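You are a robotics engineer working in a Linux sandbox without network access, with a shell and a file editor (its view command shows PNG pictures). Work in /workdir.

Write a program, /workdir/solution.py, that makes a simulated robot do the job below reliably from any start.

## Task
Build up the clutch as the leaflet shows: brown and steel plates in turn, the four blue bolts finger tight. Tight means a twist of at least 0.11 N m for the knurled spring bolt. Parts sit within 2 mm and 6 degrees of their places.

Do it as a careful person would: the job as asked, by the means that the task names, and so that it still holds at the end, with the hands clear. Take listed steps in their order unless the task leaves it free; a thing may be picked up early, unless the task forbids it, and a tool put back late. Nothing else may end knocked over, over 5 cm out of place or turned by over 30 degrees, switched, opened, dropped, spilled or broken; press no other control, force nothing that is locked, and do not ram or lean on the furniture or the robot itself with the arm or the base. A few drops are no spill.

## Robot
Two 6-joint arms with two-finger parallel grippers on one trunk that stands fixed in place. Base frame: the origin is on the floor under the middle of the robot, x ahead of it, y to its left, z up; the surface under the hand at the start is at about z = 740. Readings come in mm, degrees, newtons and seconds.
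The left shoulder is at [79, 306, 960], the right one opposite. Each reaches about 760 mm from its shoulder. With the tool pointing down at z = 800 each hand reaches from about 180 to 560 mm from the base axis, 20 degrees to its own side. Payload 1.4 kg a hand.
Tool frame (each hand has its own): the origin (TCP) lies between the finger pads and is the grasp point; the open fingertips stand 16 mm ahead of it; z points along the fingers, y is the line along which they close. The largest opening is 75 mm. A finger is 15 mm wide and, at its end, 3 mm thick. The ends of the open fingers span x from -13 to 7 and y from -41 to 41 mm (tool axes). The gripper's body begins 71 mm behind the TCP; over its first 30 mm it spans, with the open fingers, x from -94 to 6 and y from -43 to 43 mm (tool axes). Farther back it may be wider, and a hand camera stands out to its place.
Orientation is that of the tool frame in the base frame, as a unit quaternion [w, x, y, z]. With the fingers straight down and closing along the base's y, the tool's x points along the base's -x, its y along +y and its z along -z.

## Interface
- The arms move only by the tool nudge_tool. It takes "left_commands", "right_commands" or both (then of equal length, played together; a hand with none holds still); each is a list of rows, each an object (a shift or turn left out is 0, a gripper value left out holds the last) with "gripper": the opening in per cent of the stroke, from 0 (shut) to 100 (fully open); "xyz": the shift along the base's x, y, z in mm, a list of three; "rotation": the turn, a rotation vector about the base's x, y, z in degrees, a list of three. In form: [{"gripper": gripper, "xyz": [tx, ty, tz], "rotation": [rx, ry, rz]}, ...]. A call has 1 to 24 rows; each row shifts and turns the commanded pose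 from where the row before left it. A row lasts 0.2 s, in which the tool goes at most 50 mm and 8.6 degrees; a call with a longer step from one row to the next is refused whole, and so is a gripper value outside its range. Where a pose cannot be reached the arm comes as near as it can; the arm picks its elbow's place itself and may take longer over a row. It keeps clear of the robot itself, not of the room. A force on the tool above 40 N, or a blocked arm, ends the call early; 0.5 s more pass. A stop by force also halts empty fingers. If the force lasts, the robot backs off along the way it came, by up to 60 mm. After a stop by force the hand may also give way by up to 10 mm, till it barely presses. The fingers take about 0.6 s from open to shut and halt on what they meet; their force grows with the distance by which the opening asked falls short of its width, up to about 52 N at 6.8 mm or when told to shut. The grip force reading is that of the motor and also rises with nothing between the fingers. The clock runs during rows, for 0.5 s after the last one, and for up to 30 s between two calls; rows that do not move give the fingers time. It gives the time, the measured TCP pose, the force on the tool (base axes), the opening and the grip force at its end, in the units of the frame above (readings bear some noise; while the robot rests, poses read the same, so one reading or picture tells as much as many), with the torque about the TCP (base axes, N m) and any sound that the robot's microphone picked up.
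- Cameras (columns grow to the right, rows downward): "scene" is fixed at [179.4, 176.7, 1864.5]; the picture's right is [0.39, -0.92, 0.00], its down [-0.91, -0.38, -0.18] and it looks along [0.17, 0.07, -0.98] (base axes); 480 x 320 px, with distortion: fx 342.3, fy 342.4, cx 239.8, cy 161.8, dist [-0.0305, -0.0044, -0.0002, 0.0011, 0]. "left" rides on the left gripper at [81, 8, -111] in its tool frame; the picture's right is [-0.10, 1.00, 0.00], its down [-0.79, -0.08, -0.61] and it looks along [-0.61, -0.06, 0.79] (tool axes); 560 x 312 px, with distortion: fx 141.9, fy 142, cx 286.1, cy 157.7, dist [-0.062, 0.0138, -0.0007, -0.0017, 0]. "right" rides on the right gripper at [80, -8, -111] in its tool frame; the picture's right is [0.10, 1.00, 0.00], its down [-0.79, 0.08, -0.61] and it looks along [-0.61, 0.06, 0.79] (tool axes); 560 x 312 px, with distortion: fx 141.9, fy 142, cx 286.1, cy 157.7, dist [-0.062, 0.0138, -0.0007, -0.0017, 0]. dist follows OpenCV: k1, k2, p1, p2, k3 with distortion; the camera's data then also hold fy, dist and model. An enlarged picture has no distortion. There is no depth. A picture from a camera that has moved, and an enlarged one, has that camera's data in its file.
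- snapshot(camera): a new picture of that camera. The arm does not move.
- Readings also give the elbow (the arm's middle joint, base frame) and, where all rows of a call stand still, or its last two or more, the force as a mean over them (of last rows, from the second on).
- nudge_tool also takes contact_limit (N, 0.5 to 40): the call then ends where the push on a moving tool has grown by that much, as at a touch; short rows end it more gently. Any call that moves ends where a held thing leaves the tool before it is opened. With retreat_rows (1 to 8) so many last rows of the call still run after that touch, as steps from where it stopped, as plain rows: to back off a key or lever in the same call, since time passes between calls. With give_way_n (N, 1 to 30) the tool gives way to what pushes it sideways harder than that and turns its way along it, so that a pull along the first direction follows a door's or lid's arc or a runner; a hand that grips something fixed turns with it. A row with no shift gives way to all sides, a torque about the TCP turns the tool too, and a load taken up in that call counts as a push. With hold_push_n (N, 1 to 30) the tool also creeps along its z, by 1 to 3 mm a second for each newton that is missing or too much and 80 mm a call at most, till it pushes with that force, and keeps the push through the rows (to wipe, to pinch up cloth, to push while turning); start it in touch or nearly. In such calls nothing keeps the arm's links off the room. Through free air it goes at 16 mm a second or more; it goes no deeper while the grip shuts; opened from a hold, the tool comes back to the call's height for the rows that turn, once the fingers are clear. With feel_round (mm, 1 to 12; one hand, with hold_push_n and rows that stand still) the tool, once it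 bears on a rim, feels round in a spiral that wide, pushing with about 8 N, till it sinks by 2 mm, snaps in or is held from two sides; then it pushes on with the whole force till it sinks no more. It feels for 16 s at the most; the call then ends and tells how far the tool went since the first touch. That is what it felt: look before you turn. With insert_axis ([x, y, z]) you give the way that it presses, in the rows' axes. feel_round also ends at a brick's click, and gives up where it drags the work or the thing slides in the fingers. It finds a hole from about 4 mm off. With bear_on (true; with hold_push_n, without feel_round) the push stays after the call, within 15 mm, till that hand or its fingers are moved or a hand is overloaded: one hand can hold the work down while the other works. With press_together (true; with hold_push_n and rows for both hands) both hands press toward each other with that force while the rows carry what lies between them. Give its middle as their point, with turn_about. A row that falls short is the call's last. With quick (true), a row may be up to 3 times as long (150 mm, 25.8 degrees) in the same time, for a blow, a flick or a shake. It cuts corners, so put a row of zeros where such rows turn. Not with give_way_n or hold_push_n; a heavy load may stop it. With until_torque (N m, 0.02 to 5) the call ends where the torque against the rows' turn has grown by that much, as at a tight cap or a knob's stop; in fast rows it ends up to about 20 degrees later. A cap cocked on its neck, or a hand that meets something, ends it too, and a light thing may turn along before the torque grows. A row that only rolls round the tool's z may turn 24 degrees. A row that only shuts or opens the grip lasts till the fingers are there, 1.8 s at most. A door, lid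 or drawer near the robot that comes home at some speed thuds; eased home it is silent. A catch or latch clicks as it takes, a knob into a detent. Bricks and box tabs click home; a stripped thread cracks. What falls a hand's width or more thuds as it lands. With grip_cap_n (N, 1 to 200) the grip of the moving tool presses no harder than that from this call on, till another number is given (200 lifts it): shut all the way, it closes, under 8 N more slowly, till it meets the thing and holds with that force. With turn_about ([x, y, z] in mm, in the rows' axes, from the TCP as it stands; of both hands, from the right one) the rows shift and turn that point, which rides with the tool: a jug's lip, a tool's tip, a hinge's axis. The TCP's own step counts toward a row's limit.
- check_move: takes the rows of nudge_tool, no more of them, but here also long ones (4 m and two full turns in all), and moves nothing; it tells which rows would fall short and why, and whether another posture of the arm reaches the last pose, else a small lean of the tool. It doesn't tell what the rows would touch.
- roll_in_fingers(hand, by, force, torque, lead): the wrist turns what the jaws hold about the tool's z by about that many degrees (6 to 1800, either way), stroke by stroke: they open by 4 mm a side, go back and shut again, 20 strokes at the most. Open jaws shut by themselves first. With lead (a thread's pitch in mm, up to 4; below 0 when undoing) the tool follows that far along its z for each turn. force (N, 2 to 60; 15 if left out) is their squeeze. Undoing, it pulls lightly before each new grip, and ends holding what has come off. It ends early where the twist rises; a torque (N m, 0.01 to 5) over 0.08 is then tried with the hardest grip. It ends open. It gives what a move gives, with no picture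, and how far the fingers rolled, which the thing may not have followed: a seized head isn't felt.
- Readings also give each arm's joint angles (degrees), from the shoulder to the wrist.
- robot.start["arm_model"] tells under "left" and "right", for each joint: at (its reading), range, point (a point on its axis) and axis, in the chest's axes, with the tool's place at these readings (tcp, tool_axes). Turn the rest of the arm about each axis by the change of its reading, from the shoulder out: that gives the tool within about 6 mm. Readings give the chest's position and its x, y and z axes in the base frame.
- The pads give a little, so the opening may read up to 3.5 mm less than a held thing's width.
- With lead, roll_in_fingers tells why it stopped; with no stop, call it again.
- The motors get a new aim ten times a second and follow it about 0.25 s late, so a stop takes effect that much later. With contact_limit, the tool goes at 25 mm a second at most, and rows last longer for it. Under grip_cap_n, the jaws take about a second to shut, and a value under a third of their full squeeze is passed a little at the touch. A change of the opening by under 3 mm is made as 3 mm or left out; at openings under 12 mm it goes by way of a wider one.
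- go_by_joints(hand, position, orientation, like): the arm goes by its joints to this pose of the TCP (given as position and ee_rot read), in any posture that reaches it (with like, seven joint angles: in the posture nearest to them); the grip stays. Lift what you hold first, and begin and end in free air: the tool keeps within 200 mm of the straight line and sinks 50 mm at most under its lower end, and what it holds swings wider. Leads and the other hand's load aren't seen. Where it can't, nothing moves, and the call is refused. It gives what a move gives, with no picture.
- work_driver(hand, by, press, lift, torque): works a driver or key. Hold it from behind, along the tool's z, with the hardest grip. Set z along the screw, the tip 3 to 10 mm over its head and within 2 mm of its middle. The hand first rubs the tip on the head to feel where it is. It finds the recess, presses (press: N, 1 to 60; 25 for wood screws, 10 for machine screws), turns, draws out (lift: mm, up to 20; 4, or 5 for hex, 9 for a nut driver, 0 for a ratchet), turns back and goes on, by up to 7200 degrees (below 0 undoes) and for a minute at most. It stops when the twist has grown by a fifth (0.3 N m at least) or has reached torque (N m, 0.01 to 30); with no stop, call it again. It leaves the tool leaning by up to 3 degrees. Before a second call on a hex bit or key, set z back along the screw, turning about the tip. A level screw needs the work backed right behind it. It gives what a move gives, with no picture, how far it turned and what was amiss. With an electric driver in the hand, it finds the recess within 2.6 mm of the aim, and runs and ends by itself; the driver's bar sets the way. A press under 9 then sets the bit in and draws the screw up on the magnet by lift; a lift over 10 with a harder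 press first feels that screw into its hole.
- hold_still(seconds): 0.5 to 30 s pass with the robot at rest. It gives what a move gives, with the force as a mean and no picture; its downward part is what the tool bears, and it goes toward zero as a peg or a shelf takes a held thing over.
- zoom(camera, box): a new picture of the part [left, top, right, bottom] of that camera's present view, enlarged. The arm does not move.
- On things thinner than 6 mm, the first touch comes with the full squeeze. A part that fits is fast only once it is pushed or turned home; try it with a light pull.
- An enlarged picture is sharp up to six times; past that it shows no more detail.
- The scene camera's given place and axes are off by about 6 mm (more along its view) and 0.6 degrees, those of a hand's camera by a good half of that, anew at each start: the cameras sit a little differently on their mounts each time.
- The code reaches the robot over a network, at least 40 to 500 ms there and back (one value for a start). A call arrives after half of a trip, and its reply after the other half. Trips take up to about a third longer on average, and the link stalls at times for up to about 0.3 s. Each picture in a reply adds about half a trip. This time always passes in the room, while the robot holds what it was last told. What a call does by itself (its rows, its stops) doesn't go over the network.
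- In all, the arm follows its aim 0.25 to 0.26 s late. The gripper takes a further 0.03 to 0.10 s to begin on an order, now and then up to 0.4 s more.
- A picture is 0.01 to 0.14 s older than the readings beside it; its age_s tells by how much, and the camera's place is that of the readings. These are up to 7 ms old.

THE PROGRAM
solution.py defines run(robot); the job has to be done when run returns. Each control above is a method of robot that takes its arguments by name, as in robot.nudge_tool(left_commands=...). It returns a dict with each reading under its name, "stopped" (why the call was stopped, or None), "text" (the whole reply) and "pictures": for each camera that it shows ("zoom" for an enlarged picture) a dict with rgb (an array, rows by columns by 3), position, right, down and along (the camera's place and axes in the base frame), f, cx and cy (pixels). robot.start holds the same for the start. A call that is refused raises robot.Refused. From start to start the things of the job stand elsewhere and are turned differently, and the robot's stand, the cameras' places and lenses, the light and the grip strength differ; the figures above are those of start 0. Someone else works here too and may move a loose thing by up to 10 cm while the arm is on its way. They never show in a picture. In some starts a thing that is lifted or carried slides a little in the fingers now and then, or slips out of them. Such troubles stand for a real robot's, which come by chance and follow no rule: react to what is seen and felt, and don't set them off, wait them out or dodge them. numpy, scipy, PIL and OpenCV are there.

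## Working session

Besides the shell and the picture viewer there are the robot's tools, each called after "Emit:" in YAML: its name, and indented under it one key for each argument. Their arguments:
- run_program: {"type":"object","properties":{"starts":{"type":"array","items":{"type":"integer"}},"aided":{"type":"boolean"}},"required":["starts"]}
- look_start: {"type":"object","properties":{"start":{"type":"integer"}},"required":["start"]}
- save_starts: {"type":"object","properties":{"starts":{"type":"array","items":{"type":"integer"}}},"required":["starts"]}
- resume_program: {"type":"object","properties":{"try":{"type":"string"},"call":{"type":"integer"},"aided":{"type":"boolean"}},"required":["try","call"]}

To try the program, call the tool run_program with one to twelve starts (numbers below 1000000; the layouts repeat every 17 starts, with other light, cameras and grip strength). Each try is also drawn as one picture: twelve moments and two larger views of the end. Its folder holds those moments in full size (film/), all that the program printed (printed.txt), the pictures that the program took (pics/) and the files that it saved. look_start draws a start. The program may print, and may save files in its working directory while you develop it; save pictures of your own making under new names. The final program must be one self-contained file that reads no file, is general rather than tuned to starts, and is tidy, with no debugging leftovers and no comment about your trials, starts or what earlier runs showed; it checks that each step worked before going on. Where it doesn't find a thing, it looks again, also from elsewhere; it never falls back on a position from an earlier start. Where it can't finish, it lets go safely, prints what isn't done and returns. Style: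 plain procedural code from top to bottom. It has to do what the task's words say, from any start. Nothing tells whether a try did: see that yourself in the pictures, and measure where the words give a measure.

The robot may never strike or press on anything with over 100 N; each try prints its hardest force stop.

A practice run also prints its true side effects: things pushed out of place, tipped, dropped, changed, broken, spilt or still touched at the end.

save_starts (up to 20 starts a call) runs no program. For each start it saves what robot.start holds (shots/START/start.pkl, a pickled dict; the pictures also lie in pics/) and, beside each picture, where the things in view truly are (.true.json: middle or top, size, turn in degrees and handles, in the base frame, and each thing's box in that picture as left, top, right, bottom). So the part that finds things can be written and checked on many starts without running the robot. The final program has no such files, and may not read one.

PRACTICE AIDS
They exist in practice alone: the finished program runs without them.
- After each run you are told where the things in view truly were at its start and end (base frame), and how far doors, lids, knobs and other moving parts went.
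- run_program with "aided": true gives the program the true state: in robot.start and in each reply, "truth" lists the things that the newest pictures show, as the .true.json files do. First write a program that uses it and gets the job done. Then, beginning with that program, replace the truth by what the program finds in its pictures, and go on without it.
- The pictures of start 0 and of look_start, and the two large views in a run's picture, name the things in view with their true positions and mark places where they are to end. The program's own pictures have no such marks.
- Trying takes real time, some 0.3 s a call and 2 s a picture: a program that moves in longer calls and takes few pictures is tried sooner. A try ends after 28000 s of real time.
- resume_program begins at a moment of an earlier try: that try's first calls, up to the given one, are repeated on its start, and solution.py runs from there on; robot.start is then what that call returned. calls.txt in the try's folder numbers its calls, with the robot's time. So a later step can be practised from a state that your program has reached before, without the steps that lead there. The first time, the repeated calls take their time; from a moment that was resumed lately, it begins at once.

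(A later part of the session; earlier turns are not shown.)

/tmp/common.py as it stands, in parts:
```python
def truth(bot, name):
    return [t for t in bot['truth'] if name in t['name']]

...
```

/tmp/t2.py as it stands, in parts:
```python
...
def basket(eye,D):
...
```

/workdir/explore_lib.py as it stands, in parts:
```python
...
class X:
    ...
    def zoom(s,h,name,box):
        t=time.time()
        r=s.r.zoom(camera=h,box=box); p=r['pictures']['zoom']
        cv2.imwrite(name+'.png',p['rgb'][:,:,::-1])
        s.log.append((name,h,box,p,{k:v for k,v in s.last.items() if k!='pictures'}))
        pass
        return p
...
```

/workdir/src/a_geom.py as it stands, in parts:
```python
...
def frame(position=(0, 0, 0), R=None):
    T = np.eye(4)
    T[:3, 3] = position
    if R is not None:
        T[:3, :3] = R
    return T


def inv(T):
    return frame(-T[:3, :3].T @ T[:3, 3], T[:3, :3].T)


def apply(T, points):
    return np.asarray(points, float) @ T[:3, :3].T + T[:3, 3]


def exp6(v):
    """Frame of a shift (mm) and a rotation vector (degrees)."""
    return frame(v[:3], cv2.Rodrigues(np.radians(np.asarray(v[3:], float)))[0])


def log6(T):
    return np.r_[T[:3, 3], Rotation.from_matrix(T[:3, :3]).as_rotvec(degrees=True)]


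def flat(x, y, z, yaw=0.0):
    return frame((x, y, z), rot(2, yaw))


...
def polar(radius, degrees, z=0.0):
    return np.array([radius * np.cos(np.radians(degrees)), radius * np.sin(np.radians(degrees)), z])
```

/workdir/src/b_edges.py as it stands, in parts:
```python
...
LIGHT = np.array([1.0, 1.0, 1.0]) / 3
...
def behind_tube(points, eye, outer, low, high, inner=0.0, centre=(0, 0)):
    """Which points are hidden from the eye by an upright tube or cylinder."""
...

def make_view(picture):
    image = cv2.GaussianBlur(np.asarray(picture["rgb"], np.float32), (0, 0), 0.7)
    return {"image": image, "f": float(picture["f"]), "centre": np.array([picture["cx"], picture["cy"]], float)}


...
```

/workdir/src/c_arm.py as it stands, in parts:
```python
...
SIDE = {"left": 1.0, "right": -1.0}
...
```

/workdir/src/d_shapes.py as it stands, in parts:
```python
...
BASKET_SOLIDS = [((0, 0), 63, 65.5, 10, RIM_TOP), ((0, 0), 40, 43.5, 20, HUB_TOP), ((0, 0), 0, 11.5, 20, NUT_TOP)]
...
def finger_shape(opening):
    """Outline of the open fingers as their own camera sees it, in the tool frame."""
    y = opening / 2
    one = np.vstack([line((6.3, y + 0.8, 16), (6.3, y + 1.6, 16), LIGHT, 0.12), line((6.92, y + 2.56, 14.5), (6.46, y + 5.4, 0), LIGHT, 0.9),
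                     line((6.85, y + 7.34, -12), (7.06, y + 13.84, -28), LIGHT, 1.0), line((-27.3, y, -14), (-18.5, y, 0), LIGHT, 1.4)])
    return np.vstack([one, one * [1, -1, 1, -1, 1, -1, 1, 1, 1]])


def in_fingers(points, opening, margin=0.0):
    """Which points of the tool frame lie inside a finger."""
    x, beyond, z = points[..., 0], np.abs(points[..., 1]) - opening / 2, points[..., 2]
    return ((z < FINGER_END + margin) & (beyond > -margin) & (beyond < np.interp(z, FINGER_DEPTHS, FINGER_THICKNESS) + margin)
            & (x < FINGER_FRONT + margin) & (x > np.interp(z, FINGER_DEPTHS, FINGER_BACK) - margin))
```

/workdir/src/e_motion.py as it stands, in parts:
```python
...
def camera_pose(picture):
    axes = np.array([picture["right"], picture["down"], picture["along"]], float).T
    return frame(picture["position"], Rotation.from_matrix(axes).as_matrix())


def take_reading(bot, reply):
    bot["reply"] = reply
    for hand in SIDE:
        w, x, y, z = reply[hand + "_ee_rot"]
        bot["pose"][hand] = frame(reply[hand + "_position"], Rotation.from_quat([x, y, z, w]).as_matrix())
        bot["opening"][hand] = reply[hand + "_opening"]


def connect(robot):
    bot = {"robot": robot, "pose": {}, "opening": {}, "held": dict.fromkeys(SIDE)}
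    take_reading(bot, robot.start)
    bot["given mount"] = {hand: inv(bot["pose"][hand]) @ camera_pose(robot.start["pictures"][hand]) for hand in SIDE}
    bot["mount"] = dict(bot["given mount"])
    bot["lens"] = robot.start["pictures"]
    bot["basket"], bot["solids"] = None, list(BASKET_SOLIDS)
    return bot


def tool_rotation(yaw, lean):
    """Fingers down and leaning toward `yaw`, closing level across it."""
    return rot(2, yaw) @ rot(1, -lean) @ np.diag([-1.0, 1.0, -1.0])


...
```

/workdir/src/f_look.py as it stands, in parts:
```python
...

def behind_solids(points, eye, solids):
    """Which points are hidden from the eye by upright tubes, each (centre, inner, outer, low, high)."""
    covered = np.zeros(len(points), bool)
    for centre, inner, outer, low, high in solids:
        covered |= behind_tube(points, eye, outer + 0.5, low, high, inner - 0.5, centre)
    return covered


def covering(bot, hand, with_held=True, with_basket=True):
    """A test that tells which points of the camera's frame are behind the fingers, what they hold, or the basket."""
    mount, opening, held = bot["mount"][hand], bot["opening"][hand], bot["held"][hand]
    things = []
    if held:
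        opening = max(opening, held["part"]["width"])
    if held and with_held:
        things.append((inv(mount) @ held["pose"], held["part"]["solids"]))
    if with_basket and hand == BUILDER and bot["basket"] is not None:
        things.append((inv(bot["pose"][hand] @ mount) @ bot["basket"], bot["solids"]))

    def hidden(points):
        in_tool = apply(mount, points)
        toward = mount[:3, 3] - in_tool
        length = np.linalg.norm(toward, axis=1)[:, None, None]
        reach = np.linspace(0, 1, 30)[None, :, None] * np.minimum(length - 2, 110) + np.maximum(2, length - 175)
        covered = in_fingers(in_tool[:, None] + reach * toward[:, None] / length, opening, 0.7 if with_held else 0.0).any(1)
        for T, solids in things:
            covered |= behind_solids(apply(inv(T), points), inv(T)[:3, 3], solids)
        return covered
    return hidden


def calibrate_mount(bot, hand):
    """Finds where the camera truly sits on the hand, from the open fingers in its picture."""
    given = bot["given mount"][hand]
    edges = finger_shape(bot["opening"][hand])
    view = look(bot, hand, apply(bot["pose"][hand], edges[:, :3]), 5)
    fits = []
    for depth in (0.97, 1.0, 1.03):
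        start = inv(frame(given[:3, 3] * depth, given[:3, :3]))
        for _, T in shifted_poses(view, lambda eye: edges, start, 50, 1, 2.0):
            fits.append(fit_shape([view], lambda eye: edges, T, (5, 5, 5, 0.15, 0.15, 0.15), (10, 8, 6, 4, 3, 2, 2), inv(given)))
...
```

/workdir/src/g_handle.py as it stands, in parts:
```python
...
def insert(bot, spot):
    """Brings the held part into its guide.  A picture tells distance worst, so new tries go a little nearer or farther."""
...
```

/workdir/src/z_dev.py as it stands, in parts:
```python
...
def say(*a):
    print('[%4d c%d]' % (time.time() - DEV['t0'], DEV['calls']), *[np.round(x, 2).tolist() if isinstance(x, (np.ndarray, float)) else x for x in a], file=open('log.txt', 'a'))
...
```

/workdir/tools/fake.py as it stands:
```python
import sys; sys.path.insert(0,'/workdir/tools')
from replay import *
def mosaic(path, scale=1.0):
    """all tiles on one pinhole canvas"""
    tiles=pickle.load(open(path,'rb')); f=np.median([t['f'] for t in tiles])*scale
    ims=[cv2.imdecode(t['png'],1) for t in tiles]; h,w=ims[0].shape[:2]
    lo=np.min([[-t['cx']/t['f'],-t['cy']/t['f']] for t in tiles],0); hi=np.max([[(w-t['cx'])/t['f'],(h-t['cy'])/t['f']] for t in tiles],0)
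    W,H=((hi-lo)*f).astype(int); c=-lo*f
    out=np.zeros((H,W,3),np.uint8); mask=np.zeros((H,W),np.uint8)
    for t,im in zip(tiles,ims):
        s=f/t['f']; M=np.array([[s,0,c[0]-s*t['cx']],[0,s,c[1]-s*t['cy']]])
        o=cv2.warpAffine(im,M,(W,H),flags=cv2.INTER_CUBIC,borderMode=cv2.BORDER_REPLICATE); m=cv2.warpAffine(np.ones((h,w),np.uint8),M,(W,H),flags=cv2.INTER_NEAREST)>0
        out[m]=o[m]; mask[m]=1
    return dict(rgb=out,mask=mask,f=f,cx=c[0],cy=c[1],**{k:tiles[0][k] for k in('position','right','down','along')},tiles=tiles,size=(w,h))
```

View /tmp/o.jpg

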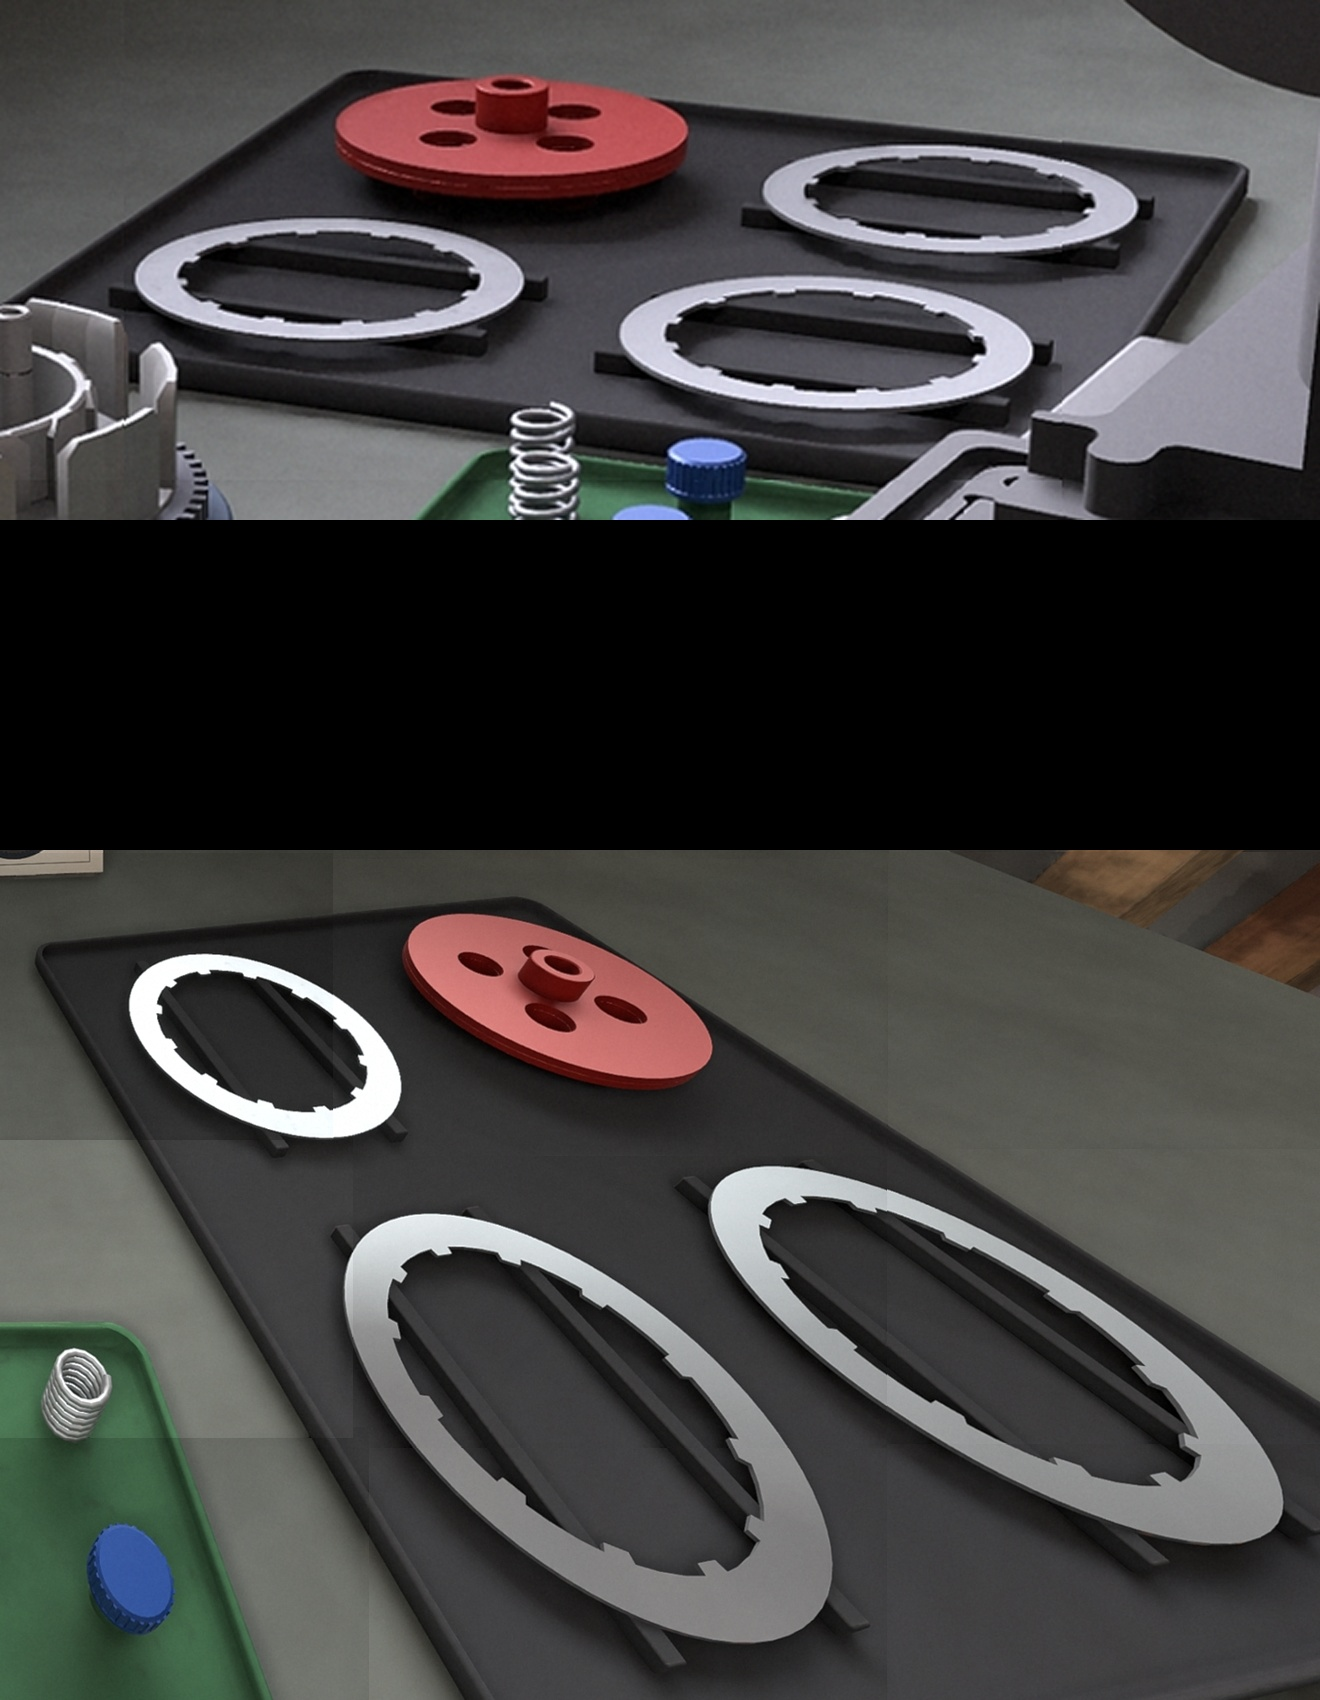

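```bash
cd /workdir; cat > /tmp/s2.py <<'EOF'
import sys; sys.path.insert(0,'/workdir/tools')
from fake import *
import json
for s in range(17):
    T={}
    for f in glob.glob('/workdir/shots/%d/pics/*.true.json'%s):
        t=json.load(open(f)); t=t['things'] if isinstance(t,dict) else t
        for x in t: T[(x['name'],tuple(x['centre'][:2]))]=x
    T=list(T.values())
    g=lambda w:[int(x['yaw']+90) for x in T if w in x['name'] and 'tray' not in x['name']]
    c=lambda w:np.array([x['centre'][:2] for x in T if w in x['name'] and 'tray' not in x['name']])
    u=c('pusher')[0]-c('washer')[0]; gy=np.degrees(np.arctan2(u[1],u[0]))-90
    R=np.array([[np.cos(np.radians(gy)),np.sin(np.radians(gy))],[-np.sin(np.radians(gy)),np.cos(np.radians(gy))]]); o=c('pusher')[0]-R.T@[-44,26]
    print(s,'basket',g('basket'),'steel',g('steel'),'red',g('red pres'),'brown',g('brown'),'green %.0f'%gy,o.round(),'basket in green',((c('basket')-o)@R.T).round()[0],'spr',((c('clutch spring')-o)@R.T).round().astype(int).tolist())
EOF
python3 /tmp/s2.py | cut -c1-400
```

```text
0 basket [-2] steel [0, 0, 0] red [0] brown [22, 22, 22, 22] green -7 [304. 290.] basket in green [193.  25.] spr [[44, 77], [45, 26], [44, -26]]
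1 basket [-1] steel [0, 0, 0] red [179] brown [20, 20, 20, 20] green 0 [300. 191.] basket in green [201. -29.] spr [[44, 78], [44, 26], [44, -10]]
2 basket [-2] steel [0, 0, 0] red [0] brown [28, 28, 28, 28] green -3 [400.  63.] basket in green [189.  25.] spr [[52, 98], [58, 13], [44, -26]]
3 basket [-7] steel [0, 0, 0] red [0] brown [25, 25, 25, 25] green -5 [311. 120.] basket in green [190.  28.] spr [[44, 79], [43, 27], [44, -26]]
4 basket [266] steel [-1, -1, -1] red [-24] brown [26, 26, 26, 26] green -2 [447. 123.] basket in green [221.  19.] spr [[180, -102], [48, 77], [95, -92], [105, -4]]
5 basket [9] steel [0, 0, 0] red [195] brown [23, 23, 23, 23] green -6 [302. 214.] basket in green [185.  45.] spr [[44, 78], [44, 26], [44, -26]]
6 basket [7] steel [0, 0, 0] red [0] brown [21, 21, 21, 21] green 0 [358. 220.] basket in green [178.  14.] spr [[44, 78], [44, 26], [58, -7]]
7 basket [8] steel [0, 0, 0] red [104] brown [20, 20, 20, 20] green 1 [364. 120.] basket in green [184.   8.] spr [[44, 78], [44, 26], [34, -46]]
8 basket [2] steel [0, 0, 0] red [0] brown [24, 24, 24, 24] green 1 [350. 135.] basket in green [176.  -1.] spr [[44, 78], [44, 26], [35, -26]]
9 basket [8] steel [0, 0, 0] red [236] brown [16, 16, 16, 16] green 0 [408. 170.] basket in green [178. -21.] spr [[44, 78], [163, 102], [44, -26]]
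10 basket [-3] steel [-2, -2, -2] red [-88] brown [14, 14, 14, 14] green 0 [308. 120.] basket in green [199. -15.] spr [[89, -33], [37, 65], [44, -26]]
11 basket [-9] steel [1, 1, 1] red [1] brown [20, 20, 20, 20] green -1 [304. 175.] basket in green [193.   1.] spr [[44, 78], [44, 26], [44, -26]]
12 basket [15] steel [0, 0, 0] red [0] brown [27, 27, 27, 27] green 1 [313. 110.] basket in green [188. -15.] spr [[45, 78], [44, 26], [108, 111]]
13 basket [7] steel [0, 0, 0] red [0] brown [21, 21, 21, 21] green 0 [358.  20.] basket in green [176.  34.] spr [[44, 78], [56, 30], [44, -26]]
14 basket [180] steel [0, 0, 0] red [73] brown [23, 23, 23, 23] green -3 [348.  23.] basket in green [216.   2.] spr [[44, 77], [44, 26], [93, 37]]
15 basket [2] steel [0, 0, 0] red [85] brown [25, 25, 25, 25] green -4 [392. 122.] basket in green [203.  49.] spr [[44, 77], [44, 26], [44, -26]]
16 basket [4] steel [0, 0, 0] red [0] brown [22, 22, 22, 22] green -2 [466.  18.] basket in green [172.  14.] spr [[44, 78], [212, -100], [55, -14], [44, -79]]
```

```bash
cd /workdir; mkdir -p old/src2 && cp src/*.py old/src2/; python3 - <<'EOF'
s=open('src/b_edges.py').read()
head=s[:s.index('def make_view(picture):')]
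tail='''def behind_solids(points, eye, solids):
    """Which points are hidden from the eye by upright tubes, each (centre, inner, outer, low, high)."""
    covered = np.zeros(len(points), bool)
    for centre, inner, outer, low, high in solids:
        covered |= behind_tube(points, eye, outer + 0.5, low, high, inner - 0.5, centre)
    return covered


# A view is an undistorted picture: its image, focal length, centre, the camera's pose, and a test for covered points.

def softened(rgb):
    return cv2.GaussianBlur(np.asarray(rgb, np.float32), (0, 0), 0.7)


def project(view, points):
    seen = apply(inv(view["camera"]), points)
    return seen[..., :2] / np.maximum(seen[..., 2:], 1.0) * view["f"] + view["centre"]


def ray_of(view, pixel):
    ray = view["camera"][:3, :3] @ np.r_[(pixel - view["centre"]) / view["f"], 1.0]
    return ray / np.linalg.norm(ray)


def sample(image, pixels):
    shape = pixels.shape[:-1]
    grid = pixels.reshape(shape[0], -1, 2).astype(np.float32)
    return cv2.remap(image, grid, None, cv2.INTER_LINEAR, borderMode=cv2.BORDER_REPLICATE).reshape(*shape, -1)


def in_picture(view, pixels, margin=3):
    height, width = view["image"].shape[:2]
    return (pixels > margin).all(-1) & (pixels[..., 0] < width - 1 - margin) & (pixels[..., 1] < height - 1 - margin)


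def close_up(view, point, half, detail):
    """What lies within `half` mm of a point, as a camera turned toward it would show it with `detail` mm to a pixel."""
    toward = apply(inv(view["camera"]), point)
    distance = np.linalg.norm(toward)
    R = Rotation.align_vectors([toward], [[0, 0, 1]])[0].as_matrix()
    size, fine = int(2 * half / detail), int(np.ceil(0.8 * detail * view["f"] / toward[2].clip(0.3 * distance)))
    lenses = [np.array([[f, 0, u], [0, f, v], [0, 0, 1]]) for f, (u, v) in
              ((view["f"], view["centre"]), (fine * distance / detail, [(size * fine - 1) / 2] * 2))]
    image = cv2.warpPerspective(view["image"], lenses[0] @ R @ np.linalg.inv(lenses[1]), (size * fine,) * 2,
                                flags=cv2.INTER_LINEAR | cv2.WARP_INVERSE_MAP, borderMode=cv2.BORDER_REPLICATE)
    return {"image": softened(cv2.resize(image, (size, size), interpolation=cv2.INTER_AREA)), "f": distance / detail,
            "centre": np.full(2, (size - 1) / 2), "camera": view["camera"] @ frame(R=R), "hidden": view["hidden"], "slopes": {}}


def visible(view, shape, T):
    """The samples of a shape at T that nothing covers.  shape(eye) gives them all, for an eye in the shape's frame."""
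    edges = shape(apply(inv(T), view["camera"][:3, 3]))
    return edges[~view["hidden"](apply(T, edges[:, :3]))]


def edges_in_view(view, T, edges):
    """The samples that fall into the picture, with their pixels and normals."""
    points = apply(T, edges[:, :3])
    pixels, depth = project(view, points), apply(inv(view["camera"]), points)[:, 2]
    tangent = project(view, points + 0.1 * edges[:, 3:6] @ T[:3, :3].T) - pixels
    length = np.linalg.norm(tangent, axis=1)
    keep = in_picture(view, pixels) & (depth > 20) & (length * depth > 0.02 * view["f"])
    tangent = tangent[keep] / length[keep, None]
    return edges[keep], pixels[keep], np.c_[tangent[:, 1], -tangent[:, 0]]


def match_edges(view, pixels, normals, colours, reach):
    """For each sample, the offset along its normal to the best edge within reach, and that edge's strength."""
    steps = np.arange(-np.ceil(reach) - 2, np.ceil(reach) + 3)
    along = np.c_[-normals[:, 1], normals[:, 0]]
    where = pixels[:, None] + steps[None, :, None] * normals[:, None]
    profile = sum(sample(view["image"], where + k * along[:, None]) for k in (-1.2, 0.0, 1.2)) / 3
    slope = (profile[:, 2:] - profile[:, :-2]) / 2
    signed = np.abs(colours).sum(1) > 0
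    response = np.where(signed[:, None], (slope * colours[:, None]).sum(2), np.linalg.norm(slope, axis=2) / 1.7)
    before, at, after = response[:, :-2], response[:, 1:-1], response[:, 2:]
    strength = at / (profile[:, 2:-2].mean(2) + 25)
    peak = (at >= before) & (at > after) & (strength > 0.008)
    rating = np.where(peak, np.sqrt(np.maximum(strength, 0)) * np.exp(-0.5 * (steps[2:-2] / (0.75 * reach)) ** 2), 0)
    rows, best = np.arange(len(pixels)), rating.argmax(1)
    b, m, a = before[rows, best], at[rows, best], after[rows, best]
    offset = steps[2:-2][best] + np.clip(0.5 * (b - a) / np.minimum(b - 2 * m + a, -1e-6), -0.5, 0.5)
    return offset, np.where(rating[rows, best] > 0, strength[rows, best], 0.0)


def fit_edges(view, edges, T, spread, reaches, expected):
    """Moves the pose T till the samples lie on the picture's edges, looking less far (in pixels) in each round.
    It is drawn toward `expected`, with `spread` as its standard deviations or its information matrix.
    Gives the pose and the share of samples that met an edge."""
    prior = np.diag(1.0 / np.asarray(spread, float) ** 2) if np.ndim(spread) == 1 else spread
    for reach in reaches:
        shown, pixels, normals = edges_in_view(view, T, edges)
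        if len(shown) < 25:
            return T, 0.0
        offset, strength = match_edges(view, pixels, normals, shown[:, 6:], reach)
        seen = inv(view["camera"]) @ T
        points = apply(seen, shown[:, :3])
        pull = (np.c_[normals, -(normals * points[:, :2]).sum(1) / points[:, 2]] * view["f"] / points[:, 2:]) @ seen[:3, :3]
        rows = np.c_[pull, np.radians(np.cross(shown[:, :3], pull))]
        drift, step = log6(inv(expected) @ T), np.zeros(6)
        for width in (1.2 * reach, 0.8 * reach, max(1.2, 0.5 * reach)):
            weight = np.minimum(strength / 0.03, 1.0) * np.maximum(0, 1 - ((offset - rows @ step) / width) ** 2) ** 2
            weight /= max(1.0, 0.5 * reach) ** 2
            step = np.linalg.solve(rows.T @ (rows * weight[:, None]) + prior, rows.T @ (weight * offset) - prior @ drift)
        T = T @ exp6(step)
    return T, float(((strength > 0) & (np.abs(offset - rows @ step) < 1.0)).mean())


def slope_maps(view, colour, blur):
    """Softened and evened gradients of one colour weighting, kept with the view."""
    key = (tuple(colour), blur)
    if key not in view["slopes"]:
        weights = colour if colour.any() else LIGHT
        plain = cv2.GaussianBlur(view["image"] @ weights.astype(np.float32), (0, 0), blur)
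        level = cv2.GaussianBlur(view["image"] @ LIGHT.astype(np.float32), (0, 0), 2 * blur) + 25
        gx, gy = [cv2.Sobel(plain, cv2.CV_32F, *d, scale=blur / 8) / level for d in ((1, 0), (0, 1))]
        size = np.hypot(gx, gy) + 0.03
        view["slopes"][key] = (gx / size, gy / size)
    return view["slopes"][key]


def shifted_poses(view, edges, T, radius, count=2, blur=2.0):
    """Slides the samples over the picture by up to `radius` pixels; gives the best (likeness, pose) pairs."""
    edges, pixels, normals = edges_in_view(view, T, edges)
    if len(edges) < 25:
        return []
    pick = np.linspace(0, len(edges) - 1, min(len(edges), 220)).astype(int)
    step = max(1, int(round(blur)))
    radius = int(radius) // step * step
    likeness = np.zeros((2 * radius // step + 1,) * 2, np.float32)
    padded = {}
    for (u, v), (nx, ny), colour in zip(np.round(pixels[pick]).astype(int), normals[pick].tolist(), map(tuple, edges[pick, 6:])):
        if colour not in padded:
            padded[colour] = [np.pad(g, radius) for g in slope_maps(view, np.array(colour), blur)]
        gx, gy = [g[v:v + 2 * radius + 1:step, u:u + 2 * radius + 1:step] for g in padded[colour]]
        response = gx * nx + gy * ny
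        likeness += response * np.abs(response) if any(colour) else 0.6 * response ** 2
    peaks = np.argwhere(likeness >= cv2.dilate(likeness, np.ones((5, 5), np.uint8)))
    middle, eye = apply(T, edges[:, :3].mean(0)), view["camera"][:3, 3]
    poses = []
    for row, column in peaks[np.argsort(-likeness[tuple(peaks.T)])[:count]]:
        ray = ray_of(view, project(view, middle) + np.array([column, row]) * step - radius)
        poses.append((float(likeness[row, column]) / len(pick), frame(eye + ray * np.linalg.norm(middle - eye) - middle) @ T))
    return poses


def refit(view, shape, guess, spread, expected=None, first=(12, 9, 6, 5)):
    """The shape's pose near the guess, and the share of its outline that was seen there."""
    T, expected = guess, guess if expected is None else expected
    for reaches in (first, (4, 3, 2, 2)):
        T, share = fit_edges(view, visible(view, shape, T), T, spread, reaches, expected)
    return T, share


def search(view, shape, guess, spread, radius, yaws=(0,), enough=1.0, expected=None):
    """Like refit, for a shape that may be up to `radius` mm off the guess and turned by any of the yaws."""
    best = refit(view, shape, guess, spread, expected)
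    if best[1] >= enough:
        return best
    sight = guess[:3, 3] - view["camera"][:3, 3]
    distance = np.linalg.norm(sight)
    found = []
    for yaw in yaws:
        for farther in (-10, 0, 10) if distance < 400 else (0,):
            T = frame(sight / distance * farther) @ guess @ flat(0, 0, 0, yaw)
            found += shifted_poses(view, visible(view, shape, T), T, min(150, radius * view["f"] / distance))
    for _, T in sorted(found, key=lambda pair: -pair[0])[:4]:
        if best[1] < enough:
            best = max(best, refit(view, shape, T, spread, expected, (6, 5)), key=lambda fit: fit[1])
    return best
'''
open('src/b_edges.py','w').write(head+tail)

open('src/f_look.py','w').write('''

# ---------------------------------------------------------------- taking pictures

def outline(T, radius, low, high):
    """Points round an upright cylinder at T."""
    return apply(T, [polar(radius, a, z) for a in range(0, 360, 30) for z in (low, high)])


def covering(bot, camera, with_held=True, with_basket=True):
    """A test that tells which points are behind the camera's own fingers, what they hold, or the basket."""
    tool, held = bot["pose"][camera], bot["held"].get(camera)
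    eye = (tool @ bot["mount"][camera])[:3, 3]
    opening = max(bot["opening"].get(camera, 0), held["part"]["width"] if held else 0)
    things = [(tool @ held["pose"], held["part"]["solids"])] if held and with_held else []
    if with_basket and camera in bot["basket"]:
        things.append((bot["basket"][camera], bot["solids"]))

    def hidden(points):
        covered = np.zeros(len(points), bool)
        if camera in SIDE:
            start = apply(inv(tool), eye)
            rays = apply(inv(tool), points) - start
            length = np.linalg.norm(rays, axis=1)[:, None, None]
            along = 65 + np.linspace(0, 1, 30)[None, :, None] * (np.minimum(length - 2, 175) - 65)
            covered = in_fingers(start + along * rays[:, None] / length, opening, 0.7 if with_held else 0.0).any(1)
        for T, solids in things:
            covered |= behind_solids(apply(inv(T), points), apply(inv(T), eye), solids)
        return covered
    return hidden


def pixels_of(bot, camera, points):
    """Where the points lie in the camera's plain picture, and that picture's size."""
    lens = bot["lens"][camera]
    size = np.array(lens["rgb"].shape[1::-1], float)
    seen = apply(inv(bot["pose"][camera] @ bot["mount"][camera]), points)
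    seen = np.c_[np.clip(seen[:, :2] / np.maximum(seen[:, 2:], 20), -0.65 * size / lens["f"], 0.65 * size / lens["f"]), np.ones(len(seen))]
    matrix = np.array([[lens["f"], 0, lens["cx"]], [0, lens["fy"], lens["cy"]], [0, 0, 1]], float)
    return cv2.projectPoints(seen, np.zeros(3), np.zeros(3), matrix, np.array(lens["dist"], float))[0].reshape(-1, 2), size


def enlarged(bot, camera, low, high):
    picture = bot["robot"].zoom(camera=camera, box=[int(round(v)) for v in np.r_[low, high]])["pictures"]["zoom"]
    bot["pose"][camera] = camera_pose(picture) @ inv(bot["given mount"][camera])
    return {"image": picture["rgb"], "f": float(picture["f"]), "centre": np.array([picture["cx"], picture["cy"]], float),
            "camera": bot["pose"][camera] @ bot["mount"][camera], "hidden": covering(bot, camera), "slopes": {}}


def look(bot, camera, points):
    """An enlarged picture that takes in these points."""
    pixels, size = pixels_of(bot, camera, points)
    low, high = pixels.min(0) - 4, pixels.max(0) + 4
    half = size / 2 * np.clip(((high - low) / size).max(), 1 / 6, 0.8)
    middle = np.clip((low + high) / 2, half, size - half)
    view = enlarged(bot, camera, middle - half, middle + half)
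    return {**view, "image": softened(view["image"])}


def panorama(bot, camera, points):
    """The sharpest picture of these points, put together from enlarged ones; None if they are out of sight."""
    pixels, size = pixels_of(bot, camera, points)
    fields = np.unique(np.floor(6 * pixels / size), axis=0)
    tiles = [enlarged(bot, camera, field * size / 6, (field + 1) * size / 6) for field in fields if 0 <= field.min() <= field.max() < 6]
    if not tiles:
        return None
    f = np.median([tile["f"] for tile in tiles])
    corners = np.array([(corner - tile["centre"]) * f / tile["f"] for tile in tiles for corner in (0, size)])
    centre, (width, height) = -corners.min(0), np.ptp(corners, axis=0).astype(int)
    image = np.full((height, width, 3), 90, np.uint8)
    for tile in tiles:
        scale = f / tile["f"]
        cv2.warpAffine(np.ascontiguousarray(tile["image"], np.uint8), np.c_[scale * np.eye(2), centre - scale * tile["centre"]],
                       (width, height), image, cv2.INTER_LINEAR, cv2.BORDER_TRANSPARENT)
    return {**tiles[0], "image": image, "f": f, "centre": centre}


def calibrate_mount(bot, hand):
    """Finds where the camera truly sits on the hand, from the open fingers in its picture."""
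    tool, given = bot["pose"][hand], bot["given mount"][hand]
    edges = finger_shape(bot["opening"][hand])
    view = look(bot, hand, apply(tool, edges[:, :3]))
    fits = [fit_edges(view, edges, T, (5, 5, 5, 0.15, 0.15, 0.15), (10, 8, 6, 4, 3, 2, 2), tool)
            for farther in (-0.03, 0.0, 0.03) for _, T in shifted_poses(view, edges, tool @ frame(-farther * given[:3, 3]), 50, 1)]
    T, share = max(fits, key=lambda fit: fit[1], default=(tool, 0.0))
    say('mount', hand, share, log6(inv(given) @ inv(T) @ view["camera"]))
    if share > 0.45:
        bot["mount"][hand] = inv(T) @ view["camera"]
''')

s=open('src/e_motion.py').read()
a=s.index('def connect(robot):'); b=s.index('def tool_rotation')
s=s[:a]+'''def connect(robot):
    """What the program knows.  Each camera sees the room a little shifted, so the basket's place is kept for each."""
    pictures = robot.start["pictures"]
    bot = {"robot": robot, "lens": pictures, "pose": {"scene": camera_pose(pictures["scene"])}, "opening": {}, "held": dict.fromkeys(SIDE),
           "basket": {}, "solids": list(BASKET_SOLIDS), "things": []}
    take_reading(bot, robot.start)
    bot["given mount"] = {camera: inv(pose) @ camera_pose(pictures[camera]) for camera, pose in bot["pose"].items()}
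    bot["mount"] = dict(bot["given mount"])
    return bot


'''+s[b:]
open('src/e_motion.py','w').write(s)
EOF
git status 2>/dev/null | head -1; sed -n 1,40p runs/025_start0/calls.txt | head -5; python3 - <<'EOF'
import pickle
t,p=pickle.load(open('/workdir/runs/025_start0/truth.pkl','rb')); t=t['things'] if isinstance(t,dict) else t
print([x['name'] for x in t]); print({k:(v if k!='rgb' else (v.shape,v.dtype)) for k,v in p.items()})
t,p,b=pickle.load(open('/workdir/runs/025_start0/hand.pkl','rb')); print(b.keys())
EOF
```

```text
1 0.1 s zoom
2 0.4 s zoom
3 4.3 s nudge_tool
4 9.8 s nudge_tool
5 9.9 s snapshot
['clutch basket on its stand', 'brown friction plate', 'steel drive plate', 'brown friction plate', 'steel drive plate', 'brown friction plate', 'steel drive plate', 'brown friction plate', 'clutch push rod', 'clutch pusher', 'needle thrust bearing', 'thrust washer', 'red pressure plate', 'clutch spring', 'clutch spring', 'clutch spring']
{'position': array([ 179.4,  176.7, 1864.5]), 'right': array([ 0.3873, -0.9219,  0.    ]), 'down': array([-0.9063, -0.3807, -0.1837]), 'along': array([ 0.1694,  0.0712, -0.983 ]), 'f': 342.3, 'cx': 239.8, 'cy': 161.8, 'fy': 342.4, 'dist': array([-0.0305, -0.0044, -0.0002,  0.0011,  0.    ]), 'model': 'radial', 'age_s': 0.089, 'rgb': ((320, 480, 3), dtype('uint8'))}
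dict_keys(['pose', 'opening', 'held', 'given mount', 'mount', 'lens', 'basket', 'solids'])
```

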